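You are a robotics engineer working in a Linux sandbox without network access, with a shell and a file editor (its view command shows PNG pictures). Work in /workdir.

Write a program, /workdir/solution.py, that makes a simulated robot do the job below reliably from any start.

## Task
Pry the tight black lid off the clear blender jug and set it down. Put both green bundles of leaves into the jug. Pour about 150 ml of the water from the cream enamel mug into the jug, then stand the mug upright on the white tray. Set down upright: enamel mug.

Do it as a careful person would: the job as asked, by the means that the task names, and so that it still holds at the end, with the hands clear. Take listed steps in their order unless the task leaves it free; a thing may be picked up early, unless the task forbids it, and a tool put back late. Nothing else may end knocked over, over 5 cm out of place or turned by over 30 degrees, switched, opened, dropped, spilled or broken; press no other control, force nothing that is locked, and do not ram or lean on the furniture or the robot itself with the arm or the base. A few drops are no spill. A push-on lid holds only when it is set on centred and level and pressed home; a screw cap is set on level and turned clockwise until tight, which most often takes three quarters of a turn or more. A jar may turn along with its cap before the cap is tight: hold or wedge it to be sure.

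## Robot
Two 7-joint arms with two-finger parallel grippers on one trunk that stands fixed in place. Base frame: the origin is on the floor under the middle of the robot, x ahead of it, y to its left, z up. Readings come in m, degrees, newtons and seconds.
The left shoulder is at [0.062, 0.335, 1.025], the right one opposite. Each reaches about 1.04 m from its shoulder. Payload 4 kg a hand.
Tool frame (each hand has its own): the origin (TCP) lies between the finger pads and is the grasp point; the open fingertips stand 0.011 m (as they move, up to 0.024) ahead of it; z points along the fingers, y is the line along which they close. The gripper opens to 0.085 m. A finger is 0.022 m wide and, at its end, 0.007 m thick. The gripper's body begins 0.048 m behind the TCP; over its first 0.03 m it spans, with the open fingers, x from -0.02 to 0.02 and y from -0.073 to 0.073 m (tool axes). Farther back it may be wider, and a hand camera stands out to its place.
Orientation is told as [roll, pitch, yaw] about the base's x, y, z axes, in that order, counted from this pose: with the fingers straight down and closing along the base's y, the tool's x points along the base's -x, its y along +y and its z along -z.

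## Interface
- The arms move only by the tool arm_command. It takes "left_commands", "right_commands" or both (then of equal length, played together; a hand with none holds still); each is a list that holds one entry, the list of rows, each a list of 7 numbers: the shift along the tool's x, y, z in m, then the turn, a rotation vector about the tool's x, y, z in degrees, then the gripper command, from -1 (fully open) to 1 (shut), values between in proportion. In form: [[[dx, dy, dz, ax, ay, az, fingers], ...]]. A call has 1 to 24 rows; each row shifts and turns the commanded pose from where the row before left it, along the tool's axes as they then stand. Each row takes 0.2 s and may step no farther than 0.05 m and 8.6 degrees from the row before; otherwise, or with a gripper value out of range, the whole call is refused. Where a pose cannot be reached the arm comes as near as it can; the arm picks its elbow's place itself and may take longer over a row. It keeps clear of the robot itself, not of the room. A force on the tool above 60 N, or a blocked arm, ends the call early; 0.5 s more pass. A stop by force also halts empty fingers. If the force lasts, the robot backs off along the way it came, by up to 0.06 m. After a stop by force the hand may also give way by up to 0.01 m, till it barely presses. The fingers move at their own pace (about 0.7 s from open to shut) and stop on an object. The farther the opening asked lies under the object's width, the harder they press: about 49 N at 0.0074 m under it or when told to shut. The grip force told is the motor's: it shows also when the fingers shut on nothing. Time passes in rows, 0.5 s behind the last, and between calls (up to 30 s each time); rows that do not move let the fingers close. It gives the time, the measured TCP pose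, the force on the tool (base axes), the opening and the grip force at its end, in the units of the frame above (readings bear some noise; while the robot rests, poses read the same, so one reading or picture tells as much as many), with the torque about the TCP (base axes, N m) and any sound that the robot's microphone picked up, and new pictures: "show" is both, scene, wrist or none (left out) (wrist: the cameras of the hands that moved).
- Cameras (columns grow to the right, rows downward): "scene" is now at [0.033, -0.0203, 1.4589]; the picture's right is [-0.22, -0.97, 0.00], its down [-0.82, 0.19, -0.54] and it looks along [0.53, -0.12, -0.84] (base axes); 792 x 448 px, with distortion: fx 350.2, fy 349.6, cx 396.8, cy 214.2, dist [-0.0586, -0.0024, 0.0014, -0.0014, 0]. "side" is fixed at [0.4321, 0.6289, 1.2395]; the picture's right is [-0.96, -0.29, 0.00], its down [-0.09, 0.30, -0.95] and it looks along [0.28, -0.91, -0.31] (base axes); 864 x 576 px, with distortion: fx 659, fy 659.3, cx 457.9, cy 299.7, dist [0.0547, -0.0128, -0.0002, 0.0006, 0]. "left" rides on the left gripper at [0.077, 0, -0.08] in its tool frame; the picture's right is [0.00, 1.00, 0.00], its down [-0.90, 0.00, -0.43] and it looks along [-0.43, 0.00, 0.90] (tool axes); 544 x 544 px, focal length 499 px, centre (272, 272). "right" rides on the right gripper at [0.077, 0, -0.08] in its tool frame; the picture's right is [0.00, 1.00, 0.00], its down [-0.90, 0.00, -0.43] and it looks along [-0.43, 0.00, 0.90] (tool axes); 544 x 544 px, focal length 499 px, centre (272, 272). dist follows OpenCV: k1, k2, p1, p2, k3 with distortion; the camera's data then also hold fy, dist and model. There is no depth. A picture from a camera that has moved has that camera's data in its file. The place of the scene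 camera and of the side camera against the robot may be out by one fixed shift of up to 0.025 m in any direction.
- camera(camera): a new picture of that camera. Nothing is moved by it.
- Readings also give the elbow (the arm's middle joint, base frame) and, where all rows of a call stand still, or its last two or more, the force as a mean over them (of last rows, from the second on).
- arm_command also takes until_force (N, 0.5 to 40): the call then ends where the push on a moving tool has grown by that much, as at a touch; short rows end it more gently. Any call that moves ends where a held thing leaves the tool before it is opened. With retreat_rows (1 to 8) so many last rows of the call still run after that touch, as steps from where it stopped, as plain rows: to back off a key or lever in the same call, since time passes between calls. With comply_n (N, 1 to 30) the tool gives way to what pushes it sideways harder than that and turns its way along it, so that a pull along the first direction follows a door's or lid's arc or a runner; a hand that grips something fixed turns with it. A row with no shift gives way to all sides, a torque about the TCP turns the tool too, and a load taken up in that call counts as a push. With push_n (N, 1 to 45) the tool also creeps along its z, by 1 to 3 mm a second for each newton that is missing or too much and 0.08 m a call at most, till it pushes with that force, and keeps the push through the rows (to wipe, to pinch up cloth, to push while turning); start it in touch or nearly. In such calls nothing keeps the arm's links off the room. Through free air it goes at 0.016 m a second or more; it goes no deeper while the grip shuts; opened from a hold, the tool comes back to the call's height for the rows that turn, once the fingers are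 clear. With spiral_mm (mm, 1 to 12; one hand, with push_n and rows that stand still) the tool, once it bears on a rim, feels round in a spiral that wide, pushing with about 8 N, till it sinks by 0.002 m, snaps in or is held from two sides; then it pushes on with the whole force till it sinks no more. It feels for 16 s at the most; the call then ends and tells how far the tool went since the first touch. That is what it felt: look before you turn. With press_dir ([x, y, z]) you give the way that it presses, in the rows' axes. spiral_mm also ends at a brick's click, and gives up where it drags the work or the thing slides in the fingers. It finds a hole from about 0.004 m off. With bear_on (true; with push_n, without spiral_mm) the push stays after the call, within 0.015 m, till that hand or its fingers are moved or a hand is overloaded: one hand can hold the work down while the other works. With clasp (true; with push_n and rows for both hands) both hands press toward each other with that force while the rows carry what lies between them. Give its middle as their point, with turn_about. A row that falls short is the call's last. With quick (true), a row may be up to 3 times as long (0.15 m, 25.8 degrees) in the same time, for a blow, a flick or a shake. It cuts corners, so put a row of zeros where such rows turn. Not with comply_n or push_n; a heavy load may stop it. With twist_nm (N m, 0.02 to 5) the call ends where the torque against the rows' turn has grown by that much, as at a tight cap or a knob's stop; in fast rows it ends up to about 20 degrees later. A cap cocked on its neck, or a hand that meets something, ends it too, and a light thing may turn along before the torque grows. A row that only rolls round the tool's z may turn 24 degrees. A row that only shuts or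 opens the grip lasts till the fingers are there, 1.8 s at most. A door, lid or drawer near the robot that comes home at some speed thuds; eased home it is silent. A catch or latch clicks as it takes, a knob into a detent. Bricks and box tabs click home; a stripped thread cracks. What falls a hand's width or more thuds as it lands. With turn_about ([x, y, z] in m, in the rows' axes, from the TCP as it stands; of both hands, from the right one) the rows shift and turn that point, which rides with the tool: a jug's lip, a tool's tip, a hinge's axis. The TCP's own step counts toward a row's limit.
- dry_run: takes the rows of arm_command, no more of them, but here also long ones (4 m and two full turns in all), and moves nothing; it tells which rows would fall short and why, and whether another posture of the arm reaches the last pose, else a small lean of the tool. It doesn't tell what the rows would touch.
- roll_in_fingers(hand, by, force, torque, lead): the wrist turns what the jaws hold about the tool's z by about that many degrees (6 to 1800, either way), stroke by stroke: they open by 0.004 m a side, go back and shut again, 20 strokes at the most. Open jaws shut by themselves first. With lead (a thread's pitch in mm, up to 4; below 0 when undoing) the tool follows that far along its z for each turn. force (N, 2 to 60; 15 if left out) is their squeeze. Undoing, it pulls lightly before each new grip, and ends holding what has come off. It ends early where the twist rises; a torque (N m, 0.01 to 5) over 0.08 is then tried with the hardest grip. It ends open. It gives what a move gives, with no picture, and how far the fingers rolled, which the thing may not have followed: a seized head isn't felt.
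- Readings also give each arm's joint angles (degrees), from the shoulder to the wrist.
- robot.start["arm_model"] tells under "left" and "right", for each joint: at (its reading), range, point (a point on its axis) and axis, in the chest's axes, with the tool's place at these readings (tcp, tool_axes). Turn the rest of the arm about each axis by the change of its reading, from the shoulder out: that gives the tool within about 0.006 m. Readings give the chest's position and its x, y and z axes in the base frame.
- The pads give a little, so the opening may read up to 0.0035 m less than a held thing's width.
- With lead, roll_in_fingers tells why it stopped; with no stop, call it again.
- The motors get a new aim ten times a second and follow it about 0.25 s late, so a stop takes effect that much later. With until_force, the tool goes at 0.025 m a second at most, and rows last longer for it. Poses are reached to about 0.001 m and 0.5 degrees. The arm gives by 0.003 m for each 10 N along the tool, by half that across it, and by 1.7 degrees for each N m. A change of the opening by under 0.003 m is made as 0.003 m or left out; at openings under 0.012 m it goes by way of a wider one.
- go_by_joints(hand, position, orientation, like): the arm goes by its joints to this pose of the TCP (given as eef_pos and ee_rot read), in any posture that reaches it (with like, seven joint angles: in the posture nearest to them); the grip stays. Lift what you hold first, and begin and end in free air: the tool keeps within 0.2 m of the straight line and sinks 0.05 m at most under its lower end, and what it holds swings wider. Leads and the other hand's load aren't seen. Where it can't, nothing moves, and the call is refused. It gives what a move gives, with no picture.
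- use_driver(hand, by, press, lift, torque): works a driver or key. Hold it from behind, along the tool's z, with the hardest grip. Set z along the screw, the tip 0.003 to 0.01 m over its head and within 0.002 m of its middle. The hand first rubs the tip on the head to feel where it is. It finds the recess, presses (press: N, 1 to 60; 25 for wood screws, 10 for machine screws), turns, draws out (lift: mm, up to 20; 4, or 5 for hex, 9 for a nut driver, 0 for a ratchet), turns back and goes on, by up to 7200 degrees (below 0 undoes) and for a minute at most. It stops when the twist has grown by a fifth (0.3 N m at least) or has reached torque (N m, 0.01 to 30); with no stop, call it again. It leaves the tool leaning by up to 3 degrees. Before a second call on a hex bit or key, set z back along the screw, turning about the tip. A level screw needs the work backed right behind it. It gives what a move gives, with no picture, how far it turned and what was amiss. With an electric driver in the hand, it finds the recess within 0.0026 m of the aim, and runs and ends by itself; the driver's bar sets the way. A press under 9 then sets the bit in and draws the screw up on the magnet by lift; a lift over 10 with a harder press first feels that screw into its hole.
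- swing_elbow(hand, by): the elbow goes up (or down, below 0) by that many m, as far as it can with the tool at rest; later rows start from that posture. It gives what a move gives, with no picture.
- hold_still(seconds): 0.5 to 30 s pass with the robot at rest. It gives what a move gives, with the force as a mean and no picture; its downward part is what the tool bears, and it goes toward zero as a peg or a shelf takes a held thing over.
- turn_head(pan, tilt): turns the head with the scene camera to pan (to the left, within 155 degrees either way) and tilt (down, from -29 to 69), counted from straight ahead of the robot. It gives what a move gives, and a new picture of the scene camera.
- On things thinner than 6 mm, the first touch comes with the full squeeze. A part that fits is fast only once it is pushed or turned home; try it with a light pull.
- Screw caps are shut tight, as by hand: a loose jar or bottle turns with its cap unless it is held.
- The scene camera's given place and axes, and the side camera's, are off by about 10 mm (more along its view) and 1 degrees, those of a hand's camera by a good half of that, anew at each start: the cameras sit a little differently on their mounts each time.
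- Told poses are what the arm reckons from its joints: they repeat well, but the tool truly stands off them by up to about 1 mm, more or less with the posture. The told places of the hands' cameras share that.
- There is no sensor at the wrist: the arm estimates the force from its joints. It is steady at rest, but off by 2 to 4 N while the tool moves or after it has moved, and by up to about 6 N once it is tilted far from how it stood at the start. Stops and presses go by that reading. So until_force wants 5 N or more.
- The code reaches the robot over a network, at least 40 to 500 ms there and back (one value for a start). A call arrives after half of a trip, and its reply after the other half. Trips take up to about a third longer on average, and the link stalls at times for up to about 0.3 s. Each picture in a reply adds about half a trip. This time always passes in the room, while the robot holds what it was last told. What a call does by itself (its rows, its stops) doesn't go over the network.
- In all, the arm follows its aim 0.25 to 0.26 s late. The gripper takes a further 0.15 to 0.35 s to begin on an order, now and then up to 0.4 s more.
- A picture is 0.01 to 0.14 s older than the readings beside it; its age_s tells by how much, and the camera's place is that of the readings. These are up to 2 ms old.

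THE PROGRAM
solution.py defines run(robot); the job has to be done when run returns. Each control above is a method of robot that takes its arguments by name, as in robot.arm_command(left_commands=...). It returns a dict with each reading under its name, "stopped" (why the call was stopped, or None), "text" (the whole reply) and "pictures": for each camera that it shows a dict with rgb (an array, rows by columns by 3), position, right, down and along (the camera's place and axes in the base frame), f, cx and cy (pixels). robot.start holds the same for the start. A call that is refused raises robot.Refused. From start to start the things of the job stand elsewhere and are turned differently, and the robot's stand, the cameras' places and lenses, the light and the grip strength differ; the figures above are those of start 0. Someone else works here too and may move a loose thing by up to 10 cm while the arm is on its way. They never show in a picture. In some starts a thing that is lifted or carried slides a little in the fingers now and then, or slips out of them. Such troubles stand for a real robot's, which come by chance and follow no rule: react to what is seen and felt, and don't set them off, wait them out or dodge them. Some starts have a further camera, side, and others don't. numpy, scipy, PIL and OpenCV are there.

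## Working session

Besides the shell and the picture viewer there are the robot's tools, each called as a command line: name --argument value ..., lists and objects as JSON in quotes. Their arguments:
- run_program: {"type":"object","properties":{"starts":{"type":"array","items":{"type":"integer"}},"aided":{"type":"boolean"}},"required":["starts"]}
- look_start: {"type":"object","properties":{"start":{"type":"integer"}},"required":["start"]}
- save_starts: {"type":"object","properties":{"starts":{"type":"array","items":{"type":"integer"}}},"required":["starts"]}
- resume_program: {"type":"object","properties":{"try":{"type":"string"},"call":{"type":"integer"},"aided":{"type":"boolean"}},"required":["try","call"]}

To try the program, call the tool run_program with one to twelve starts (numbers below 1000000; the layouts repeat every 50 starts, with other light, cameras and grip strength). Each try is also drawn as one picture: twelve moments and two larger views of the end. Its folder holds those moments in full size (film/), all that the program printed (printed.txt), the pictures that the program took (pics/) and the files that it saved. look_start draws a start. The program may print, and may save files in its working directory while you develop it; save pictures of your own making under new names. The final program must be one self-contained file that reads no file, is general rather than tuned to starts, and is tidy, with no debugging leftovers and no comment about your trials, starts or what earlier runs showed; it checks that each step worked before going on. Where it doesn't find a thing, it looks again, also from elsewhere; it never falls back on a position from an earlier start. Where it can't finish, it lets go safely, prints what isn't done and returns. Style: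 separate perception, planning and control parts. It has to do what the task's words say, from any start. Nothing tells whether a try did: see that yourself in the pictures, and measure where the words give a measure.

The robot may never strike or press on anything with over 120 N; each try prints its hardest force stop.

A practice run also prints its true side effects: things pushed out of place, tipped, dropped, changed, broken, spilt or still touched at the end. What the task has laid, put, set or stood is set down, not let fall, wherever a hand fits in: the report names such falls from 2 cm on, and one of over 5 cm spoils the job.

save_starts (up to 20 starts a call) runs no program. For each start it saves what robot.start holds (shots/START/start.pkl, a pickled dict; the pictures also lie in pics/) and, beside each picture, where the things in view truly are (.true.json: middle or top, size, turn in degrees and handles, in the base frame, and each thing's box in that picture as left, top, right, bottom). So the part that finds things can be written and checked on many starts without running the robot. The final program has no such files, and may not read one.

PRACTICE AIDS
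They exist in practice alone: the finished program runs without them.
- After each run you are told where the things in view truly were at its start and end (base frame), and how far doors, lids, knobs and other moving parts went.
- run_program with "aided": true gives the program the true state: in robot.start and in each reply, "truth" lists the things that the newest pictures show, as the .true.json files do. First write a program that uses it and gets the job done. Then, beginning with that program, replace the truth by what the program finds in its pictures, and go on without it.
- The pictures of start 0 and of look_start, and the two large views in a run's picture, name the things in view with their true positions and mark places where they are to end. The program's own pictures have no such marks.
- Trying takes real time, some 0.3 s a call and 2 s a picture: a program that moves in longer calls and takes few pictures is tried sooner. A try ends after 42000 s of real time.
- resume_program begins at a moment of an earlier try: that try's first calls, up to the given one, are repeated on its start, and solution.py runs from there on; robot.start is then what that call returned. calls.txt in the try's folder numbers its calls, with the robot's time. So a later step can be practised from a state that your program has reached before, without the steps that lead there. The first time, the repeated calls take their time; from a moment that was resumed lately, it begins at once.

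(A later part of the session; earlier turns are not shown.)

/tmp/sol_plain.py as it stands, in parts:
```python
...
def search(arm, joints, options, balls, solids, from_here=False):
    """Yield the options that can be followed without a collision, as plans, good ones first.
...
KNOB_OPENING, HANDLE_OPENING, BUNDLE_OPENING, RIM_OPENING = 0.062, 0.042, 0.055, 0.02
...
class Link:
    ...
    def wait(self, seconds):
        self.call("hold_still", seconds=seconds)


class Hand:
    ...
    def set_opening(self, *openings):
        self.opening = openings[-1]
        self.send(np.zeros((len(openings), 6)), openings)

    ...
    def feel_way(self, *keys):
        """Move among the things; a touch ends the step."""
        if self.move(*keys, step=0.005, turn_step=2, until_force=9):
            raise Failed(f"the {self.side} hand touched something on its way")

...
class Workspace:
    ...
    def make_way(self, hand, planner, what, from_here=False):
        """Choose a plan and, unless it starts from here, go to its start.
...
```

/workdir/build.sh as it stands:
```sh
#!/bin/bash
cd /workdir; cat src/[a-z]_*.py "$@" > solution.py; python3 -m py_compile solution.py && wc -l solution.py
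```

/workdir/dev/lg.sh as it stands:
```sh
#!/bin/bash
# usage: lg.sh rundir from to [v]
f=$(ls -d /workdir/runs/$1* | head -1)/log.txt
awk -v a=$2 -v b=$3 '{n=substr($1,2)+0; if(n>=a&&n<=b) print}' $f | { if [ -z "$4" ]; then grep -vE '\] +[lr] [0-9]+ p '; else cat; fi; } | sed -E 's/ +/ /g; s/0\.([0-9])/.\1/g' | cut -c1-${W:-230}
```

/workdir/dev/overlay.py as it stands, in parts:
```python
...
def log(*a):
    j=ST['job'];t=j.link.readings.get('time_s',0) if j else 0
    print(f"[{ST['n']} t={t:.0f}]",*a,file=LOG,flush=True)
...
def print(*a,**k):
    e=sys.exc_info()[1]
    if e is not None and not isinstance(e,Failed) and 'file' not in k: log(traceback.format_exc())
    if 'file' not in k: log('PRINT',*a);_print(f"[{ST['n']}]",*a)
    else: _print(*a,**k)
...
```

```bash
cd /workdir; W=190 bash dev/lg.sh 050_start75 132 152 v | grep -E ' l [0-9]|TRUTH|PRINT|a bundle'; echo ...; W=190 bash dev/lg.sh 050_start75 163 192 v | grep -E ' l [0-9]|TRUTH|PRINT|a bundle'; echo; W=190 bash dev/lg.sh 050_start76 112 129 v | grep -E ' l [0-9]|TRUTH|PRINT|a bundle'; cat runs/050_start75/*.txt | grep -i broken | head
```

```text
[133 t=276] l 1 p [.4205 .2502 1.1203] F [2.0, -3.6, 1.8] open .0850 gap .0853 .0 
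[136 t=282] l 1 p [.6804 .037 .9779] F [2.8, -1.4, -.6] open .0550 gap .0551 .0 
[137 t=285] travel [left, a bundle] -> plan c=1.27 [P(.715,.035,.880 x@-91 z@-91/60), P(.714,.012,.791 x@-91 z@-91/60)] q=[ 12. 61. -0. 44. -31. 72. 88.] [P(.714,-.014,.785 x@-91 z@0/-90), P
[139 t=290] l 19 p [.7145 .0124 .7921] F [2.5, -1.3, -.5] open .0550 gap .0551 .0 
[140 t=291] l 1 p [.7145 .0126 .792 ] F [2.6, -1.5, -.4] open .0495 gap .05 .0 
[141 t=293] l 2 p [.7145 .0126 .792 ] F [2.5, -1.5, -.4] open .0487 gap .0493 .0 
[142 t=294] l 2 p [.7145 .0126 .7919] F [2.6, -1.4, -.4] open .0479 gap .0483 .1 
[143 t=296] l 2 p [.7145 .0126 .792 ] F [2.6, -1.5, -.4] open .0471 gap .0476 .1 
[144 t=298] l 2 p [.7145 .0126 .792 ] F [2.7, -1.4, -.3] open .0463 gap .0469 1.0 
[145 t=300] l 2 p [.7145 .0127 .7923] F [2.7, -1.6, -.4] open .0455 gap .0551 .0 stopped in row 2 (left hand): the held thing left the tool; the commanded pose is now the measured one 
[146 t=302] l 2 p [.7144 .0129 .7919] F [2.5, -.6, -.2] open .0447 gap .0449 .1 stopped in row 2 (left hand): the held thing left the tool; the commanded pose is now the measured one 
[147 t=304] l 2 p [.7146 .0129 .7921] F [2.5, -.5, .1] open .0439 gap .0445 1.3 
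[148 t=305] l 1 p [.7146 .0133 .7927] F [1.8, .0, 2.3] open .0408 gap .0405 3.3 
[149 t=306] l 5 p [.7145 .0128 .8153] F [4.8, -1.3, -1.1] open .0408 gap .0408 .1 stopped in row 5 (left hand): the held thing left the tool; the commanded pose is now the measured one 
[149 t=306] PRINT load_bundle: it slipped out of the fingers
[151 t=309] l 1 p [.7145 .0128 .8154] F [4.7, -1.3, -1.8] open .0528 gap .0527 .2 
[152 t=311] l 6 p [.7148 .0488 .8768] F [3.1, -2.4, -.1] open .0528 gap .0527 .0 
...
[164 t=335] l 1 p [.6721 .0278 .9777] F [2.1, -2.5, .0] open .0550 gap .0547 .1 
[166 t=343] travel [left, a bundle] -> plan c=1.39 [P(.719,.036,.880 x@87 z@-93/60), P(.718,.014,.791 x@87 z@-93/60)] q=[ 12. 63. -0. 40. -31. 75. -91.] [P(.716,-.013,.785 x@87 z@0/-90), P(-
[168 t=348] l 19 p [.7178 .0136 .7918] F [3.2, -.8, -.7] open .0550 gap .0547 .0 
[169 t=349] l 1 p [.7178 .0138 .792 ] F [3.2, -.7, -.7] open .0495 gap .05 .2 
[170 t=351] l 2 p [.7178 .0138 .7919] F [3.1, -.7, -.6] open .0487 gap .049 .1 
[171 t=352] l 2 p [.7177 .0138 .7919] F [3.2, -.7, -.6] open .0479 gap .0479 .2 
[172 t=354] l 2 p [.7178 .0138 .7919] F [3.1, -.7, -.6] open .0471 gap .0473 .1 
[173 t=356] l 2 p [.7177 .0138 .7919] F [3.1, -.7, -.5] open .0463 gap .0462 .1 
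[174 t=357] l 2 p [.7178 .0138 .7919] F [3.1, -.7, -.6] open .0455 gap .0456 .0 
[175 t=359] TRUTH bundle [ .715 -.018 .783 -93. 34. ]
[175 t=359] l 2 p [.7178 .0138 .7919] F [3.1, -.7, -.6] open .0447 gap .0445 .1 
[176 t=361] l 2 p [.7178 .0138 .7919] F [3.1, -.7, -.6] open .0439 gap .0435 .0 
[177 t=363] l 2 p [.7178 .0138 .7919] F [3.1, -.7, -.6] open .0431 gap .0428 .0 
[178 t=364] l 2 p [.7178 .0138 .7919] F [3.1, -.7, -.6] open .0423 gap .0422 .0 
[179 t=366] l 2 p [.7178 .0138 .7919] F [3.1, -.7, -.7] open .0415 gap .0422 .1 
[180 t=367] l 2 p [.7178 .0139 .7919] F [3.1, -.6, -.7] open .0407 gap .0411 .0 
[181 t=369] l 2 p [.7178 .0139 .792 ] F [3.0, -.5, -.5] open .0399 gap .0405 1.9 
[182 t=371] l 1 p [.7177 .014 .7922] F [3.2, -.6, -.6] open .0368 gap .0391 7.4 
[183 t=372] l 1 p [.7177 .0138 .7924] F [3.0, -.6, -.3] open .0337 gap .0381 18.3 
[184 t=374] TRUTH bundle [ .716 -.018 .813 -94. 34. ]
[184 t=374] l 6 p [.7174 .0141 .8222] F [2.0, -2.2, -1.7] open .0337 gap .0381 18.7 
[185 t=376] TRUTH bundle [ .717 .005 .911 -94. 34. ]
[185 t=376] l 9 p [.7186 .0376 .9206] F [1.9, -2.1, .9] open .0337 gap .0381 18.2 
[186 t=380] TRUTH bundle [ .682 -.047 .944 -125. 53. ]
[187 t=382] TRUTH bundle [ .64 -.142 1.086 -173. 77. ]
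[188 t=385] TRUTH bundle [ .632 -.358 1.035 3. 96. ]
[190 t=390] TRUTH bundle [ .63 -.358 .946 2. 96. ]
[190 t=390] l 18 p [ .6188 -.3559 .9772] F [2.0, -3.0, 2.2] open .0337 gap .0381 18.5 
[191 t=391] TRUTH bundle [ .656 -.329 .846 121. 118. ] bundle [ .629 -.365 .851 -38. 93. ]
[191 t=391] l 1 p [ .6187 -.3559 .9777] F [2.3, -3.2, 2.9] open .0550 gap .0547 .0 

[112 t=269] l 1 p [.4197 .3999 1.1201] F [1.4, .0, .8] open .0850 gap .0853 .1 
[116 t=280] l 1 p [ .7513 -.0896 .978 ] F [.8, .3, 1.0] open .0550 gap .0551 .1 
[117 t=283] travel [left, a bundle] -> plan c=1.62 [P(.755,-.113,.883 x@10 z@-13/59), P(.778,-.127,.795 x@10 z@-13/59)] q=[ 37. 61. -0. 43. 17. 48. -52.] [P(.805,-.126,.785 x@4 z@0/-90), P(.
[119 t=288] l 19 p [ .7777 -.1259 .7959] F [.6, .2, -.4] open .0550 gap .0551 .0 
[120 t=290] l 1 p [ .7776 -.1259 .7959] F [.6, .0, -1.0] open .0495 gap .0493 .0 
[121 t=292] l 2 p [ .7778 -.1266 .7963] F [.2, .1, -.2] open .0487 gap .0483 .1 
[122 t=294] l 2 p [ .7778 -.1266 .7963] F [.2, .3, -.4] open .0479 gap .0483 .1 
[123 t=295] l 2 p [ .7779 -.1265 .7962] F [1.4, -1.2, .0] open .0471 gap .0469 .0 
[124 t=297] l 2 p [ .778 -.1264 .7962] F [1.5, -1.1, -.1] open .0463 gap .0469 .1 
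[125 t=299] l 2 p [ .778 -.1264 .7962] F [1.5, -.7, .0] open .0455 gap .0462 .8 
[126 t=301] l 2 p [ .778 -.1264 .7966] F [2.0, -.6, .2] open .0447 gap .0449 7.6 
[127 t=303] l 2 p [ .7779 -.1264 .7966] F [2.0, -.4, -.4] open .0439 gap .0449 12.3 
[128 t=304] TRUTH bundle [ .805 -.127 .794 6. 17. ]
[128 t=304] l 5 p [ .7777 -.1264 .8063] F [.9, -.6, -.4] open .0439 gap .0456 4.3 stopped in row 2 (left hand): the held thing left the tool; the commanded pose is now the measured one 
[128 t=304] PRINT load_bundle: it slipped out of the fingers
```

```bash
cd /workdir; sed -i 's/s\/0\\.(\[0-9\])\/.\\1\/g/s\/\\b0\\.([0-9])\/.\\1\/g/' dev/lg.sh; cat dev/lg.sh | tail -1; W=170 bash dev/lg.sh 050_start75 82 85 v;  W=170 bash dev/lg.sh 050_start75 143 149 v; grep -h "left the tool" runs/0[2-9]*/log.txt | grep -E ' [lr] [12] p ' | sed -E 's/ +/ /g; s/p \[[^]]*\] F \[[^]]*\]//' | cut -c1-90 | head -60
```

```text
awk -v a=$2 -v b=$3 '{n=substr($1,2)+0; if(n>=a&&n<=b) print}' $f | { if [ -z "$4" ]; then grep -vE '\] +[lr] [0-9]+ p '; else cat; fi; } | sed -E 's/ +/ /g; s/\b0\.([0-9])/.\1/g' | cut -c1-${W:-230}
[82 t=166] l 2 p [ .6429 -.0294 .7955] F [2.2, -2.8, .1] open .0463 gap .0462 .0 
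[83 t=167] l 2 p [ .6429 -.0294 .7955] F [2.2, -2.8, .3] open .0455 gap .0459 1.2 
[84 t=169] l 1 p [ .6427 -.0283 .7958] F [2.8, -2.2, .4] open .0424 gap .0479 1.6 stopped in row 1 (left hand): the held thing left the tool; the commanded pose is now th
[84 t=169] PRINT load_bundle: it slipped out of the fingers
[84 t=169] == recover
[143 t=296] l 2 p [.7145 .0126 .792 ] F [2.6, -1.5, -.4] open .0471 gap .0476 .1 
[144 t=298] l 2 p [.7145 .0126 .792 ] F [2.7, -1.4, -.3] open .0463 gap .0469 1.0 
[145 t=300] l 2 p [.7145 .0127 .7923] F [2.7, -1.6, -.4] open .0455 gap .0551 .0 stopped in row 2 (left hand): the held thing left the tool; the commanded pose is now the
[146 t=302] l 2 p [.7144 .0129 .7919] F [2.5, -.6, -.2] open .0447 gap .0449 .1 stopped in row 2 (left hand): the held thing left the tool; the commanded pose is now the 
[147 t=304] l 2 p [.7146 .0129 .7921] F [2.5, -.5, .1] open .0439 gap .0445 1.3 
[148 t=305] l 1 p [.7146 .0133 .7927] F [1.8, .0, 2.3] open .0408 gap .0405 30.3 
[149 t=306] l 5 p [.7145 .0128 .8153] F [4.8, -1.3, -1.1] open .0408 gap .0408 .1 stopped in row 5 (left hand): the held thing left the tool; the commanded pose is now th
[149 t=306] PRINT load_bundle: it slipped out of the fingers
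[149 t=306] == recover
[100 t=202] l 2  open 0.0463 gap 0.056 0.0 stopped in row 2 (left hand): the held thing le
[105 t=202] l 2  open 0.0455 gap 0.0444 7.6 stopped in row 2 (left hand): the held thing l
[112 t=201] l 2  open 0.0463 gap 0.0454 5.2 stopped in row 2 (left hand): the held thing l
[126 t=238] l 2  open 0.0455 gap 0.0479 0.0 stopped in row 2 (left hand): the held thing l
[111 t=203] l 2  open 0.0423 gap 0.0424 0.9 stopped in row 2 (left hand): the held thing l
[157 t=311] l 2  open 0.0471 gap 0.05 0.0 stopped in row 2 (left hand): the held thing lef
[81 t=176] l 1  open 0.0440 gap 0.0448 0.6 stopped in row 1 (left hand): the held thing le
[120 t=266] l 2  open 0.0471 gap 0.0436 26.7 stopped in row 2 (left hand): the held thing 
[127 t=273] l 2  open 0.0455 gap 0.0468 2.5 stopped in row 2 (left hand): the held thing l
[84 t=169] l 1  open 0.0424 gap 0.0479 1.6 stopped in row 1 (left hand): the held thing le
[145 t=300] l 2  open 0.0455 gap 0.0551 0.0 stopped in row 2 (left hand): the held thing l
[146 t=302] l 2  open 0.0447 gap 0.0449 0.1 stopped in row 2 (left hand): the held thing l
[91 t=210] l 2  open 0.0463 gap 0.0561 0.0 stopped in row 2 (left hand): the held thing le
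```

```bash
cd /workdir; cat > dev/seqs.py <<'EOF'
import re,glob,sys
n=0
for f in sorted(glob.glob('/workdir/runs/0[2-9]*/log.txt')):
    seq=None;out=[]
    for l in open(f):
        if '== take_bundle' in l: seq=[];out.append(seq)
        elif '==' in l: seq=None
        m=re.search(r'\[(\d+) t=(\d+)\] +[lr] (\d+) p .*open (\S+) gap (\S+) (\S+)(.*)',l)
        if m and seq is not None and float(m.group(4))<.0549: seq.append((int(m.group(3)),float(m.group(4))*1000,float(m.group(5))*1000,float(m.group(6)),'!' if 'left the' in m.group(7) else ''))
    for s in out:
        if not s: continue
        n+=1
        odd=any(x[4] for x in s) or max(x[3] for x in s)>14 or any(abs(x[2]-x[3]/4-x[1])>1.5 for x in s)
        if odd or len(sys.argv)>1:
            k=max(next((i for i,x in enumerate(s) if x[3]>.5 or x[4]),0)-1,0)
            print(f.split('/')[-2],' | '.join('%s%.1f>%.1f %.1fN%s'%('' if x[0]<=2 else 'mv ',*x[1:]) for x in s[k:]))
print(n)
EOF
python3 dev/seqs.py; grep -l "broken" runs/*/* 2>/dev/null | head; ls runs/050_start75
```

```text
028_start14 49.5>49.1 0.8N | 48.7>49.1 0.1N | 47.9>48.4 0.9N | 47.1>47.6 1.1N | 46.3>56.0 0.0N! | 45.5>46.8 3.3N | 42.4>45.6 12.4N | mv 42.4>45.6 13.1N | mv 42.4>45.6 12.6N
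028_start14 49.5>50.0 0.6N | 48.7>48.4 0.3N | 47.9>48.0 1.0N | 47.1>47.6 1.4N | 44.0>46.3 6.8N | 40.9>44.8 17.0N | mv 40.9>44.8 17.0N | mv 40.9>44.8 17.3N
028_start4 47.9>48.5 0.1N | 47.1>47.5 0.6N | 46.3>43.2 28.0N | 45.5>46.3 0.0N | 44.7>45.1 0.1N | 43.9>44.9 1.8N | 40.8>43.2 8.3N | mv 40.8>43.2 7.6N | mv 40.8>43.2 8.4N
028_start4 48.7>48.7 0.2N | 47.9>48.5 1.2N | 44.8>46.8 5.8N | 41.7>45.6 14.8N | mv 41.7>45.6 14.7N | mv 41.7>45.6 15.1N
028_start8 48.7>49.2 0.1N | 47.9>48.8 1.2N | 44.8>46.8 7.2N | 41.7>45.2 16.9N | mv 41.7>45.2 17.6N | mv 41.7>45.2 17.8N
029_start2 47.9>47.5 0.1N | 47.1>47.3 0.8N | 46.3>47.3 2.4N | 43.2>45.5 6.8N | 40.1>44.9 14.5N | mv 40.1>44.9 15.0N | mv 40.1>44.4 14.3N
040_start2 47.9>47.5 0.1N | 47.1>47.3 1.2N | 46.3>46.9 1.4N | 43.2>45.1 7.3N | 40.1>44.4 15.0N | mv 40.1>44.4 13.9N | mv 40.1>44.4 14.3N
044_start1 48.7>49.3 0.1N | 47.9>48.0 1.0N | 47.1>47.7 2.2N | 44.0>46.4 6.2N | 40.9>45.1 14.6N | mv 40.9>45.1 14.1N | mv 40.9>45.1 15.0N
044_start15 47.1>47.3 0.0N | 46.3>46.2 0.6N | 45.5>45.9 1.7N | 42.4>44.9 5.8N | 39.3>43.5 15.3N | mv 39.3>43.5 15.5N | mv 39.3>43.5 16.2N
044_start18 47.1>47.3 0.4N | 46.3>46.9 1.4N | 43.2>45.1 7.3N | 40.1>44.4 17.2N | mv 40.1>44.4 17.4N | mv 40.1>44.4 17.4N
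044_start2 47.1>47.5 0.4N | 46.3>47.3 1.0N | 45.5>44.4 7.6N! | 44.7>46.0 4.0N | 41.6>44.9 13.0N | mv 41.6>44.9 13.0N | mv 41.6>44.9 12.7N
044_start2 47.9>47.5 0.0N | 47.1>47.3 0.9N | 46.3>46.9 1.8N | 43.2>45.1 6.6N | 40.1>44.4 14.6N | mv 40.1>44.4 15.2N | mv 40.1>44.4 15.5N
044_start21 47.1>47.7 0.1N | 46.3>45.4 5.2N! | 45.5>46.4 2.6N | 42.4>44.8 10.9N | mv 42.4>44.8 11.6N | mv 42.4>44.8 11.4N
044_start21 48.7>49.3 0.0N | 47.9>48.3 1.1N | 47.1>46.4 4.8N | 46.3>47.4 2.7N | 43.2>45.4 11.4N | mv 43.2>45.4 11.7N | mv 43.2>45.4 11.5N
044_start3 47.1>47.6 0.1N | 46.3>47.3 0.7N | 45.5>47.9 0.0N! | 44.7>45.5 1.4N | 41.6>44.1 6.1N | 38.5>42.7 13.5N | mv 38.5>42.7 13.9N | mv 38.5>42.7 13.5N
044_start6 46.3>46.4 0.1N | 45.5>45.5 0.6N | 44.7>45.2 1.4N | 41.6>43.9 5.1N | 38.5>42.8 16.8N | mv 38.5>42.8 17.5N | mv 38.5>42.8 17.1N
044_start6 46.3>46.4 0.3N | 45.5>46.1 1.6N | 42.4>44.5 7.0N | 39.3>43.6 17.5N | mv 39.3>43.6 17.1N | mv 39.3>43.6 16.9N
046_start50 47.1>47.6 0.3N | 46.3>47.2 0.6N | 45.5>46.0 16.7N | mv 45.5>45.2 0.0N!
046_start58 44.7>44.8 0.0N | 43.9>44.5 0.9N | 43.1>43.5 0.9N | 42.3>42.4 0.9N! | 41.5>42.4 1.8N | 38.4>40.9 12.2N | mv 38.4>40.9 12.6N | mv 38.4>40.9 13.3N
046_start58 47.9>48.5 0.1N | 47.1>50.0 0.0N! | 46.3>46.7 0.1N | 45.5>46.4 1.1N | 44.7>45.6 2.0N | 41.6>44.1 10.0N | mv 41.6>44.1 10.2N | mv 41.6>44.1 10.6N
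046_start60 47.9>48.0 0.0N | 47.1>47.7 1.2N | 44.0>44.8 0.6N!
046_start63 46.3>46.4 0.2N | 45.5>45.9 1.2N | 42.4>44.3 6.0N | 39.3>43.5 18.5N | mv 39.3>43.5 18.9N | mv 39.3>43.5 18.2N
046_start67 48.7>49.1 0.0N | 47.9>48.8 1.0N | 47.1>43.6 26.7N! | 46.3>46.4 0.1N | 45.5>45.5 1.0N | 44.7>44.5 11.9N | 43.9>44.5 5.9N | 40.8>43.6 12.4N | mv 40.8>43.6 12.4N | mv 40.8>43.6 12.0N
050_start117 47.1>47.6 0.4N | 46.3>46.4 4.7N | 45.5>45.6 23.2N | 44.7>45.6 5.5N | 41.6>44.9 12.0N | mv 41.6>44.9 11.4N | mv 41.6>44.9 11.6N
050_start69 44.7>45.1 0.2N | 43.9>44.7 1.4N | 40.8>43.3 7.0N | 37.7>42.8 14.5N | mv 37.7>42.8 14.5N | mv 37.7>42.8 14.5N
050_start70 47.1>47.6 0.5N | 46.3>47.6 1.6N | 43.2>46.0 6.8N | 40.1>45.2 15.0N | mv 40.1>44.8 14.8N | mv 40.1>45.2 15.1N
050_start70 47.1>47.6 0.1N | 46.3>46.8 0.6N | 45.5>46.8 2.5N! | 42.4>45.2 8.9N | mv 42.4>45.2 8.3N | mv 42.4>45.2 8.3N
050_start73 47.9>47.7 0.1N | 47.1>47.2 1.2N | 46.3>47.2 1.6N | 43.2>45.6 7.0N | 40.1>44.8 17.8N | mv 40.1>44.8 18.0N | mv 40.1>44.8 17.8N
050_start74 48.7>48.8 0.2N | 47.9>48.4 0.9N | 47.1>46.0 29.7N | 46.3>47.2 2.0N | 43.2>46.0 10.0N | mv 43.2>46.0 9.7N | mv 43.2>46.0 9.7N
050_start75 46.3>46.2 0.0N | 45.5>45.9 1.2N | 42.4>47.9 1.6N!
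050_start75 47.1>47.6 0.1N | 46.3>46.9 1.0N | 45.5>55.1 0.0N! | 44.7>44.9 0.1N! | 43.9>44.5 1.3N | 40.8>40.5 30.3N | mv 40.8>40.8 0.1N!
050_start75 40.7>41.1 0.0N | 39.9>40.5 1.9N | 36.8>39.1 7.4N | 33.7>38.1 18.3N | mv 33.7>38.1 18.7N | mv 33.7>38.1 18.2N
050_start76 47.9>48.3 0.0N | 47.1>47.9 1.0N | 46.3>56.1 0.0N! | 45.5>46.9 3.2N | 42.4>45.6 13.2N | mv 42.4>45.6 12.8N | mv 42.4>45.6 12.7N
050_start76 46.3>46.9 0.1N | 45.5>46.2 0.8N | 44.7>44.9 7.6N | 43.9>44.9 12.3N | mv 43.9>45.6 4.3N!
050_start77 47.1>47.2 0.2N | 46.3>46.7 1.2N | 43.2>45.6 5.1N | 40.1>44.8 12.5N | mv 40.1>44.8 12.6N | mv 40.1>44.8 13.2N
050_start77 47.1>47.2 0.5N | 46.3>46.7 0.6N | 45.5>46.7 1.6N | 42.4>45.1 7.0N | 39.3>44.5 13.8N | mv 39.3>44.5 13.5N | mv 39.3>44.5 13.0N
92
calls.txt
film
film.png
log.txt
pics
printed.txt
rec.pkl
snap.pkl
solution.py
```

```bash
cd /workdir; ls runs | head -60 | tr '\n' ' '; for d in runs/00[1-9]* runs/01* runs/02[0-7]*; do echo "== $d $(wc -l < $d/printed.txt)"; grep -iE "gap|grip" $d/printed.txt | grep -E "0\.04[0-9]" | head -8 | cut -c1-170; done 2>/dev/null | head -120
```

```text
003_start1 004_start9 005_start9 006_start26 007_start9 008_start9 009_start2 010_start9 011_start9 012_start16 012_start2 013_start0 013_start4 013_start7 013_start8 014_start106 014_start163 014_start214 014_start267 014_start319 014_start372 014_start423 014_start474 014_start51 014_start527 014_start579 014_start8 015_start9 016_start0 016_start16 016_start2 016_start4 016_start9 017_start16 018_start16 018_start9 019_start16 019_start9 020_start109 020_start116 020_start16 020_start166 020_start216 020_start50 020_start59 020_start66 021_start16 022_start9 023_start9 024_start9 025_start0 025_start1 025_start14 025_start16 025_start18 025_start2 025_start24 025_start26 025_start3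 025_start4 == runs/003_start1 78
[g] t=36.3 left p=[0.6088, 0.3247, 0.9202] r=[0.1, -0.1, 0.2] F=[-0.2, -0.9, -0.5] T=[0.05, -0.35, 0.05] gap=0.0403 gf=0.1 q=[-9.9, 39.9, -19.2, 74.8, 13.3, 67.4, 169.6] 
== runs/004_start9 97
[pre] t=4.0 left p=[0.6325, -0.0424, 1.0513] r=[0.1, 70.0, 105.2] F=[-2.5, 1.1, 4.2] T=[0.5, 0.33, 0.14] gap=0.0853 gf=0.1 q=[-16.9, 48.4, -48.4, 89.6, -60.2, 31.0, 114.1
== runs/005_start9 54
== runs/006_start26 30
== runs/007_start9 9
== runs/008_start9 29
[grip] t=84.0 left p=[0.6238, 0.1559, 0.789] r=[-0.2, 49.7, -164.0] F=[-0.6, 1.4, 1.9] T=[-0.5, 0.28, 0.03] gap=0.0445 gf=0.1 q=[64.3, 58.9, 43.4, 114.1, -32.4, -12.9, -2
[grip] t=85.0 left p=[0.6238, 0.1559, 0.789] r=[-0.2, 49.7, -164.0] F=[-0.7, 1.4, 1.8] T=[-0.48, 0.27, 0.03] gap=0.0408 gf=1.4 q=[64.3, 58.9, 43.5, 114.1, -32.4, -12.9, -
== runs/009_start2 106
[] t=223.3 right p=[0.7419, 0.0475, 1.1757] r=[-41.9, 4.3, 88.8] F=[2.2, -0.1, 1.2] T=[0.02, 0.33, 0.07] gap=0.0851 gf=0.0 q=[50.0, 56.6, 86.6, 17.9, -52.6, 84.6, -113.4]
[] t=310.8 right p=[0.5903, 0.0427, 1.0827] r=[6.5, 54.4, -146.8] F=[3.0, -0.6, 1.1] T=[0.19, 0.28, 0.33] gap=0.0851 gf=0.0 q=[39.6, 18.4, -2.0, 102.6, 68.9, 14.5, -72.6]
[still] t=313.4 right p=[0.5904, 0.0427, 1.0826] r=[6.4, 54.4, -146.8] F=[3.0, -0.6, 1.1] T=[0.17, 0.29, 0.33] gap=0.0851 gf=0.1 q=[39.5, 18.5, -2.0, 102.6, 68.8, 14.5, -
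== runs/010_start9 28
[] t=90.7 left p=[0.5987, 0.0494, 1.1003] r=[0.0, 49.9, -163.9] F=[-0.2, 1.2, 0.1] T=[-0.16, 0.34, -0.06] gap=0.0391 gf=15.2 q=[92.2, 46.5, 86.9, 88.1, -22.1, 43.9, -32.5
[mid] t=93.0 left p=[0.6207, -0.0491, 1.1] r=[-0.1, 40.3, 154.8] F=[-0.9, 0.6, 0.9] T=[-0.08, 0.24, -0.04] gap=0.0391 gf=15.7 q=[68.0, 29.5, 50.2, 80.0, -29.6, 40.9, 11.0
[rolled] t=96.5 left p=[0.6201, -0.0491, 1.099] r=[4.3, -39.9, -31.5] F=[-0.3, 0.1, 1.3] T=[-0.12, 0.29, 0.05] gap=0.0391 gf=15.4 q=[79.9, 48.8, 92.1, 80.3, -69.8, 63.2, 
[rel] t=106.6 left p=[0.6401, -0.2537, 0.9903] r=[0.0, -40.3, -25.5] F=[-0.5, 1.2, 1.2] T=[-0.18, 0.27, -0.06] gap=0.0469 gf=0.0 q=[74.7, 74.3, 101.4, 51.2, -87.6, 68.4, 
[rel] t=140.2 left p=[0.6073, -0.2517, 0.9892] r=[0.3, -39.9, -25.3] F=[-0.6, 0.4, 2.8] T=[-0.03, 0.38, 0.06] gap=0.0425 gf=0.0 q=[38.4, 53.8, -39.7, 54.9, 65.5, 55.1, 12
== runs/011_start9 47
== runs/012_start16 10
== runs/012_start2 10
== runs/013_start0 10
== runs/013_start4 10
== runs/013_start7 10
== runs/013_start8 11
== runs/014_start106 0
== runs/014_start163 0
== runs/014_start214 0
== runs/014_start267 0
== runs/014_start319 0
== runs/014_start372 0
== runs/014_start423 0
== runs/014_start474 0
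== runs/014_start51 0
== runs/014_start527 0
== runs/014_start579 0
== runs/014_start8 0
== runs/015_start9 4
== runs/016_start0 5
== runs/016_start16 4
== runs/016_start2 4
== runs/016_start4 4
== runs/016_start9 1
== runs/017_start16 1
== runs/018_start16 12
== runs/018_start9 12
== runs/019_start16 0
== runs/019_start9 0
== runs/020_start109 3
== runs/020_start116 3
== runs/020_start16 3
== runs/020_start166 3
== runs/020_start216 3
== runs/020_start50 3
== runs/020_start59 3
== runs/020_start66 3
== runs/021_start16 33
== runs/022_start9 9
== runs/023_start9 1
== runs/024_start9 2
== runs/025_start0 12
== runs/025_start1 12
== runs/025_start14 5
== runs/025_start16 12
== runs/025_start18 6
== runs/025_start2 13
== runs/025_start24 12
== runs/025_start26 12
== runs/025_start3 12
== runs/025_start4 12
== runs/025_start6 12
== runs/025_start8 12
== runs/026_start0 40
== runs/026_start14 40
== runs/026_start4 40
== runs/026_start8 40
== runs/027_start0 5
== runs/027_start4 5
```

```bash
cd /workdir; cat dev/resume.py; cat dev/x_grip.py; python3 dev/seqs.py all | grep -E '^(046|050)' | sed -E 's/ \| mv.*//' | cut -c5-140 | awk 'NR%2==0' | head -30
```

```text
# usage: resume.py RUN call expfile  -> builds solution.py
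import sys,glob,pickle,subprocess
d=sorted(glob.glob(f'/workdir/runs/{sys.argv[1]}*'))[0];S=pickle.load(open(d+'/snap.pkl','rb'))
if len(sys.argv)<3: print([(n,k) for n,k,_ in S]);sys.exit()
n=int(sys.argv[2]);blob=[b for m,k,b in S if m==n][0]
open('/tmp/res.py','w').write(f'\nRESUME=({n},{blob!r})\n'+open(sys.argv[3]).read())
subprocess.run(['/workdir/build.sh','dev/overlay.py','/tmp/res.py']);print(d.split('/')[-1],n)
def experiment(job):
    hand,world=job.left,job.world;ST['verbose']=0
    def truth():
        r=hand.link.call('camera',camera='left')
        t=[t for t in r['truth'] if 'enamel' in t['name']][0]
        return np.array([*t['centre'],t['yaw'],t['tilt']])
    job.park(job.right)
    for dip,rel,op in [(d,r,o) for d in (15,30,45) for r in (45,33,22.5) for o in (.072,.066)]:
      try:
        t=truth() if hand.pose[2,3]<0.9 else np.array([*(world.mug[:3,3]+.014*world.mug[:3,0]),azimuth_of(world.mug[:3,0]),0])
        world.mug=mug=standing_pose(at_height(t[:3]-.014*heading(t[3]),COUNTER_Z),t[3])
        opts=[]
        for azimuth in [a for a in t[3]+rel+np.arange(-180,181,45) if -60<a<70]:
            under=(0.0475-MUG.rim_r*np.cos(np.radians(dip)))/np.sin(np.radians(dip))
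            pose=grip_at(mug[:3,3]+(MUG.height-under)*UP,tool_axes(azimuth,dip),0.079,0.010)
            opts.append(Option([shifted(pose,-0.085*heading(azimuth,dip)),pose],abs(azimuth-20)/100))
        hand.set_opening(FULL_OPENING)
        hover,grip=job.reach(hand,opts,'mug',('mug wall','mug inside','bundles')).keys
        hand.settle(hover);hand.move(grip,step=0.008);hand.set_opening(op);g0=(hand.gap,hand.squeeze)
        t0=truth();p0=hand.pose
        up=shifted(grip,0.22*UP);side=make_pose(up[:3,3]+[0,-0.25,0],turn(UP,-40)@up[:3,:3])
        tipped=side@make_pose([0,0,0],turn(UP,35))
        hand.move(shifted(grip,0.02*UP),step=0.005);hand.move(up,side,step=0.015,turn_step=3);job.link.wait(4)
        t1=truth()
        hand.move(tipped,step=0.01,turn_step=2);job.link.wait(8);hand.move(side,up,shifted(grip,0.02*UP),step=0.015,turn_step=3)
        t2=truth();g1=(hand.gap,hand.squeeze)
        log('TRIAL',dip,rel,op,g0,g1,'tilt',t1[4],t2[4],'yaw',wrap(t2[3]-t0[3]),'d',((t2-t0)[:3]-(hand.pose-p0)[:3,3]).round(3))
        hand.lower_to_touch(0.02);hand.let_go(FULL_OPENING);hand.move(hover,step=0.01)
      except Failed as e:
        log('TRIAL',dip,rel,op,e);hand.let_go(FULL_OPENING)
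start50 47.1>47.6 0.3N | 46.3>47.2 0.6N | 45.5>46.0 16.7N
start54 47.9>48.1 0.0N | 47.1>47.5 1.2N | 44.0>45.9 6.8N | 40.9>45.1 13.2N
start57 47.9>48.4 0.1N | 47.1>47.6 1.1N | 46.3>47.3 1.9N | 43.2>45.5 8.1N
start58 44.7>44.8 0.0N | 43.9>44.5 0.9N | 43.1>43.5 0.9N | 42.3>42.4 0.9N! | 41.5>42.4 1.8N | 38.4>40.9 12.2N
start59 47.1>47.1 0.1N | 46.3>46.7 0.8N | 45.5>46.4 1.8N | 42.4>45.2 7.8N
start60 47.9>48.0 0.0N | 47.1>47.7 1.2N | 44.0>44.8 0.6N!
start60 47.1>47.7 0.1N | 46.3>47.4 0.9N | 45.5>46.4 3.1N | 42.4>45.1 10.1N
start61 46.3>46.4 0.1N | 45.5>45.6 1.1N | 44.7>45.2 2.2N | 41.6>44.0 9.1N
start62 47.9>48.0 0.0N | 47.1>47.3 0.6N | 46.3>47.3 1.3N | 43.2>45.6 7.8N
start63 46.3>46.4 0.2N | 45.5>45.9 1.2N | 42.4>44.3 6.0N | 39.3>43.5 18.5N
start64 48.7>49.1 0.0N | 47.9>48.4 1.7N | 44.8>46.8 9.5N
start66 47.9>48.4 0.1N | 47.1>47.5 0.8N | 46.3>47.3 2.3N | 43.2>45.6 9.2N
start67 48.7>49.1 0.0N | 47.9>48.8 1.0N | 47.1>43.6 26.7N! | 46.3>46.4 0.1N | 45.5>45.5 1.0N | 44.7>44.5 11.9N | 43.9>44.5 5.9N | 40.8>4
start100 47.1>47.7 0.3N | 46.3>47.4 1.6N | 43.2>45.1 8.2N
start117 48.7>49.1 0.0N | 47.9>48.4 1.8N | 44.8>46.8 9.6N
start69 44.7>45.1 0.2N | 43.9>44.7 1.4N | 40.8>43.3 7.0N | 37.7>42.8 14.5N
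start70 47.1>47.6 0.1N | 46.3>46.8 0.6N | 45.5>46.8 2.5N! | 42.4>45.2 8.9N
start72 47.1>47.1 0.0N | 46.3>46.7 0.6N | 45.5>46.4 2.5N | 42.4>45.2 7.9N
start73 47.9>47.7 0.1N | 47.1>47.2 1.2N | 46.3>47.2 1.6N | 43.2>45.6 7.0N | 40.1>44.8 17.8N
start74 48.7>48.8 0.2N | 47.9>48.4 0.9N | 47.1>46.0 29.7N | 46.3>47.2 2.0N | 43.2>46.0 10.0N
start75 46.3>46.2 0.1N | 45.5>45.6 0.9N | 44.7>45.6 0.8N | 43.9>44.9 2.5N | 40.8>43.2 8.7N
start75 40.7>41.1 0.0N | 39.9>40.5 1.9N | 36.8>39.1 7.4N | 33.7>38.1 18.3N
start76 46.3>46.9 0.1N | 45.5>46.2 0.8N | 44.7>44.9 7.6N | 43.9>44.9 12.3N
start77 47.1>47.2 0.2N | 46.3>46.7 1.2N | 43.2>45.6 5.1N | 40.1>44.8 12.5N
start78 46.3>47.3 0.3N | 45.5>46.8 3.4N | 42.4>45.6 10.9N
start79 46.3>46.1 0.5N | 45.5>46.1 0.7N | 44.7>45.6 1.5N | 41.6>44.0 8.5N
```

```bash
cd /workdir; python3 dev/resume.py 050_start75; cat > dev/x_jaw.py <<'EOF'
def experiment(job):
    hand,world=job.left,job.world;ST['verbose']=0
    hand.set_opening(BUNDLE_OPENING)
    plan=job.make_way(hand,partial(job.bundle_plans,world,hand),'a bundle')
    hand.feel_way(plan.keys[1])
    def step(*o):
        mark=''
        try: hand.set_opening(*[x/1000 for x in o])
        except Slipped: mark='!'
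        return '%.1f>%.1f %.1fN%s'%(o[-1],hand.gap*1000,hand.squeeze,mark)
    def again():
        job.link.wait(1.0);return '(%.1f %.1fN)'%(hand.gap*1000,hand.squeeze)
    for k in range(21):
        o=50.5-0.15*k;out=[step(55)[-6:],step(o)]
        while hand.squeeze<5 and o>36:
            o-=3.1;out.append(step(o))
        log('TRIAL plain',' | '.join(out),again())
    for o in (47,46,45.5,45,44.5,44,43.5,43,42.5,42,42,41.5,41):
        step(55);log('TRIAL direct',step(o),again())
        if hand.squeeze>24: break
    step(55)
EOF

```

```text
[(0, 'survey'), (32, 'pry_lid'), (55, 'set_lid_down'), (70, 'load_bundle'), (73, 'take_bundle'), (84, 'recover'), (87, 'load_bundle'), (99, 'take_bundle'), (114, 'insert_bundle'), (132, 'load_bundle'), (135, 'take_bundle'), (149, 'recover'), (152, 'load_bundle'), (163, 'take_bundle'), (185, 'insert_bundle'), (207, 'pour_water'), (210, 'take_mug'), (227, 'tip_mug'), (233, 'stand_mug'), (248, 'return_jug')]
```

```bash
cd /workdir; python3 dev/resume.py 050_start75 73 dev/x_jaw.py
```

```text
2493 solution.py
050_start75 73
```

resume_program --try "050_start75" --call 73 --aided true

```text
start 75: the program ran to its end; ended at 397 s after 168 calls; force stops 0; side effects: pandan bundle broken; picture: runs/051_start75/film.png
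truly, at the start (base frame, m): blender jug middle [0.665, -0.337, 0.853], turned 27.0 degrees; pandan bundle middle [0.648, -0.007, 0.787], turned -99.0 degrees; pandan bundle middle [0.706, -0.018, 0.783], turned -91.0 degrees; enamel cup middle [0.703, 0.203, 0.805], turned -114.0 degrees; draining tray top [0.783, -0.027, 0.764], turned -98.0 degrees
truly, at the end (base frame, m): blender jug middle [0.668, -0.337, 0.853], turned 31.0 degrees; pandan bundle middle [0.65, -0.003, 0.787], turned -97.0 degrees; pandan bundle middle [0.706, -0.018, 0.783], turned -91.0 degrees; enamel cup middle [0.703, 0.203, 0.805], turned -114.0 degrees; draining tray top [0.783, -0.027, 0.764], turned -98.0 degrees; draining tray middle [0.783, -0.027, 0.768], turned -98.0 degrees; pandan tea box middle [0.655, -0.565, 1.197], turned 0.0 degrees; sideboard top drawer middle [0.694, -0.025, 0.587], slid to 0.0 (shut 0.0, open 0.28); oven door middle [0.608, -0.746, 0.981], turned to 0.0 degrees (shut 0.0, open 88.0); blender rotor middle [0.647, -0.349, 0.783], turned to -0.0 degrees (shut 0.0, open 360.0); waffle maker middle [0.775, -0.68, 1.204], turned -90.0 degrees; waffle maker lid middle [0.778, -0.68, 1.251], turned to -0.0 degrees (shut 0.0, open 95.0); blender lid middle [0.826, -0.391, 0.778], turned 4.0 degrees; waffle maker plug middle [0.968, -0.3, 0.901], turned -90.0 degrees; waffle maker cord middle [0.898, -0.469, 0.942]; sideboard middle drawer middle [0.694, -0.025, 0.359], slid to 0.0 (shut 0.0, open 0.28)
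truly, parts that move: oven door turns from 0 (shut) to 88 (open) degrees: 0 at the start, 0 to 0 on the way, 0 at the end; oven heat dial turns from 0 (shut) to 270 (open) degrees: 0 at the start, 0 to 0 on the way, 0 at the end; oven timer turns from 0 (shut) to 270 (open) degrees: 0 at the start, 0 to 0 on the way, 0 at the end; blender rotor turns from 0 (shut) to 360 (open) degrees: 0 at the start, 0 to 0 on the way, -0 at the end; waffle maker lid turns from 0 (shut) to 95 (open) degrees: -0 at the start, -0 to -0 on the way, -0 at the end; waffle maker socket switch turns from -7 (shut) to 7 (open) degrees: -7 at the start, -7 to -7 on the way, -7 at the end; oven socket switch turns from -7 (shut) to 7 (open) degrees: 7 at the start, 7 to 7 on the way, 7 at the end; sideboard top drawer slides from 0 (shut) to 280 (open) mm: 0 at the start, 0 to 0 on the way, 0 at the end
```

```bash
cd /workdir; d=$(ls -d runs/* | tail -1); echo $d; grep -h TRIAL $d/log.txt | cut -c1-150
```

```text
runs/051_start75
[82 t=164] TRIAL plain 1 0.0N | 50.5>50.3 0.0N | 47.4>47.3 0.0N | 44.3>45.2 2.3N | 41.2>43.5 10.3N (43.5 10.4N)
[87 t=171] TRIAL plain 8 0.1N | 50.4>50.7 0.0N | 47.2>47.6 0.0N | 44.1>44.9 5.3N (44.9 4.8N)
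[93 t=180] TRIAL plain 1 0.1N | 50.2>50.0 0.2N | 47.1>47.3 0.0N | 44.0>45.2 3.0N | 40.9>43.9 10.0N (43.9 9.9N)
[99 t=189] TRIAL plain 7 0.0N | 50.0>50.0 0.0N | 46.9>46.9 0.0N | 43.8>45.2 2.9N | 40.7>43.5 10.5N (43.5 11.9N)
[105 t=197] TRIAL plain 8 0.1N | 49.9>49.6 0.0N | 46.8>46.2 0.0N | 43.7>44.9 4.8N | 40.6>43.5 13.3N (43.5 13.2N)
[111 t=206] TRIAL plain 8 0.0N | 49.8>49.6 0.1N | 46.6>46.2 0.1N | 43.5>44.9 4.7N | 40.4>43.5 12.4N (43.5 13.1N)
[116 t=213] TRIAL plain 1 0.0N | 49.6>49.3 0.1N | 46.5>46.2 0.1N | 43.4>44.5 5.9N (44.5 5.7N)
[122 t=222] TRIAL plain 7 0.0N | 49.5>50.0 0.1N | 46.4>46.9 0.1N | 43.2>44.5 4.9N | 40.1>43.5 11.8N (43.5 12.5N)
[127 t=229] TRIAL plain 8 0.0N | 49.3>49.6 0.0N | 46.2>46.2 0.0N | 43.1>41.5 27.2N (43.5 2.2N)
[133 t=238] TRIAL plain 1 0.1N | 49.1>49.3 0.0N | 46.0>46.2 0.1N | 42.9>43.5 1.1N | 39.8>42.5 6.5N (42.2 6.9N)
[139 t=247] TRIAL plain 1 0.0N | 49.0>49.3 0.0N | 45.9>46.2 0.0N | 42.8>43.5 1.1N | 39.7>42.5 7.1N (42.5 6.5N)
[145 t=257] TRIAL plain 1 0.1N | 48.9>49.3 0.1N | 45.8>45.2 0.0N | 42.6>43.2 2.4N | 39.5>42.2 8.9N (42.2 8.4N)
[151 t=265] TRIAL plain 7 0.2N | 48.7>49.0 0.1N | 45.6>45.9 0.2N | 42.5>42.2 0.1N | 39.4>41.5 5.6N (41.5 5.2N)
[157 t=274] TRIAL plain 7 0.1N | 48.5>49.0 0.0N | 45.4>45.6 0.1N | 42.3>43.2 1.0N | 39.2>41.1 8.3N (41.1 6.2N)
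[163 t=283] TRIAL plain 8 0.1N | 48.4>48.3 0.1N | 45.3>45.6 0.0N | 42.2>42.8 0.9N | 39.1>41.1 5.8N (41.1 6.0N)
[170 t=293] TRIAL plain 8 0.1N | 48.2>48.3 0.1N | 45.1>45.6 0.2N | 42.0>42.8 0.9N | 38.9>40.5 2.3N | 35.8>40.5 17.7N (40.5 17.8N)
[176 t=303] TRIAL plain 1 0.1N | 48.1>47.9 0.0N | 45.0>45.2 0.1N | 41.9>42.8 1.0N | 38.8>41.1 8.3N (41.1 8.7N)
[182 t=311] TRIAL plain 1 0.0N | 48.0>47.9 0.1N | 44.9>45.2 0.2N | 41.8>44.5 0.0N | 38.6>40.8 5.4N (40.8 5.3N)
[188 t=320] TRIAL plain 1 0.1N | 47.8>47.9 0.0N | 44.7>45.2 0.1N | 41.6>42.5 0.6N | 38.5>40.8 6.2N! (39.4 5.5N)
[194 t=329] TRIAL plain 7 0.1N | 47.6>47.9 0.1N | 44.5>44.9 0.1N | 41.4>42.2 0.1N | 38.3>37.7 29.9N (39.4 2.2N)
[201 t=339] TRIAL plain 1 0.0N | 47.5>47.9 0.0N | 44.4>43.9 0.1N | 41.3>41.1 0.0N | 38.2>39.1 2.6N | 35.1>38.1 9.8N (38.1 9.8N)
[204 t=344] TRIAL direct 47.0>47.3 0.1N (47.3 0.1N)
[207 t=348] TRIAL direct 46.0>45.9 0.2N (45.9 0.0N)
[210 t=353] TRIAL direct 45.5>45.9 0.0N (45.9 0.0N)
[213 t=357] TRIAL direct 45.0>45.2 0.1N (45.2 0.0N)
[216 t=361] TRIAL direct 44.5>45.2 0.0N (45.2 0.0N)
[219 t=365] TRIAL direct 44.0>43.9 0.0N (43.9 0.1N)
[222 t=370] TRIAL direct 43.5>43.9 0.0N (43.9 0.1N)
[225 t=374] TRIAL direct 43.0>43.2 0.0N (43.2 0.0N)
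[228 t=378] TRIAL direct 42.5>43.2 0.0N (43.2 0.1N)
[231 t=383] TRIAL direct 42.0>42.2 0.1N (42.2 0.1N)
[234 t=387] TRIAL direct 42.0>42.2 0.2N (42.2 0.0N)
[237 t=391] TRIAL direct 41.5>42.2 0.0N (42.2 0.0N)
[240 t=396] TRIAL direct 41.0>41.1 0.0N (41.1 0.0N)
```

```bash
cd /workdir; cat > dev/x_jaw.py <<'EOF'
def experiment(job):
    hand,world=job.left,job.world;ST['verbose']=0
    hand.set_opening(BUNDLE_OPENING)
    plan=job.make_way(hand,partial(job.bundle_plans,world,hand),'a bundle')
    hand.feel_way(plan.keys[1])
    def step(*o):
        mark=''
        try: hand.set_opening(*[x/1000 for x in o])
        except Slipped: mark='!'
        return '%.1f>%.1f %.1fN%s'%(o[-1],hand.gap*1000,hand.squeeze,mark)
    def again():
        job.link.wait(1.0);return '(%.1f %.1fN)'%(hand.gap*1000,hand.squeeze)
    w=45.6
    for name,pre in (('from49',3.0),('direct',None)):
      for k in range(24):
        under=4.0+0.12*k
        step(55);out=[]
        if pre: out.append(step(w+pre))
        out+=[step(w-under),again()]
        log('TRIAL',name,'w %.1f under %.1f'%(w,under),' | '.join(out))
        w=hand.gap*1000+0.2*hand.squeeze
    step(55)
EOF
python3 dev/resume.py 050_start75 73 dev/x_jaw.py
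```

```text
2494 solution.py
050_start75 73
```

resume_program --try "050_start75" --call 73

```text
start 75: the program ran to its end; ended at 421 s after 172 calls; force stops 0; side effects: none; picture: runs/052_start75/film.png
truly, at the start (base frame, m): blender jug middle [0.665, -0.337, 0.853], turned 27.0 degrees; pandan bundle middle [0.648, -0.007, 0.787], turned -99.0 degrees; pandan bundle middle [0.706, -0.018, 0.783], turned -91.0 degrees; enamel cup middle [0.703, 0.203, 0.805], turned -114.0 degrees; draining tray top [0.783, -0.027, 0.764], turned -98.0 degrees
truly, at the end (base frame, m): blender jug middle [0.668, -0.337, 0.853], turned 31.0 degrees; pandan bundle middle [0.651, 0.005, 0.787], turned -95.0 degrees; pandan bundle middle [0.706, -0.019, 0.783], turned -91.0 degrees; enamel cup middle [0.703, 0.203, 0.805], turned -114.0 degrees; draining tray top [0.783, -0.027, 0.764], turned -98.0 degrees; draining tray middle [0.783, -0.027, 0.768], turned -98.0 degrees; pandan tea box middle [0.655, -0.565, 1.197], turned 0.0 degrees; sideboard top drawer middle [0.694, -0.025, 0.587], slid to 0.0 (shut 0.0, open 0.28); oven door middle [0.608, -0.746, 0.981], turned to 0.0 degrees (shut 0.0, open 88.0); blender rotor middle [0.647, -0.349, 0.783], turned to -0.0 degrees (shut 0.0, open 360.0); waffle maker middle [0.775, -0.68, 1.204], turned -90.0 degrees; waffle maker lid middle [0.778, -0.68, 1.251], turned to -0.0 degrees (shut 0.0, open 95.0); blender lid middle [0.826, -0.391, 0.778], turned 4.0 degrees; waffle maker plug middle [0.968, -0.3, 0.901], turned -90.0 degrees; waffle maker cord middle [0.898, -0.469, 0.942]; sideboard middle drawer middle [0.694, -0.025, 0.359], slid to 0.0 (shut 0.0, open 0.28)
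truly, parts that move: oven door turns from 0 (shut) to 88 (open) degrees: 0 at the start, 0 to 0 on the way, 0 at the end; waffle maker lid turns from 0 (shut) to 95 (open) degrees: -0 at the start, -0 to -0 on the way, -0 at the end; blender rotor turns from 0 (shut) to 360 (open) degrees: -0 at the start, -0 to -0 on the way, -0 at the end; sideboard top drawer slides from 0 (shut) to 280 (open) mm: 0 at the start, 0 to 0 on the way, 0 at the end; sideboard middle drawer slides from 0 (shut) to 280 (open) mm: 0 at the start, 0 to 0 on the way, 0 at the end
```

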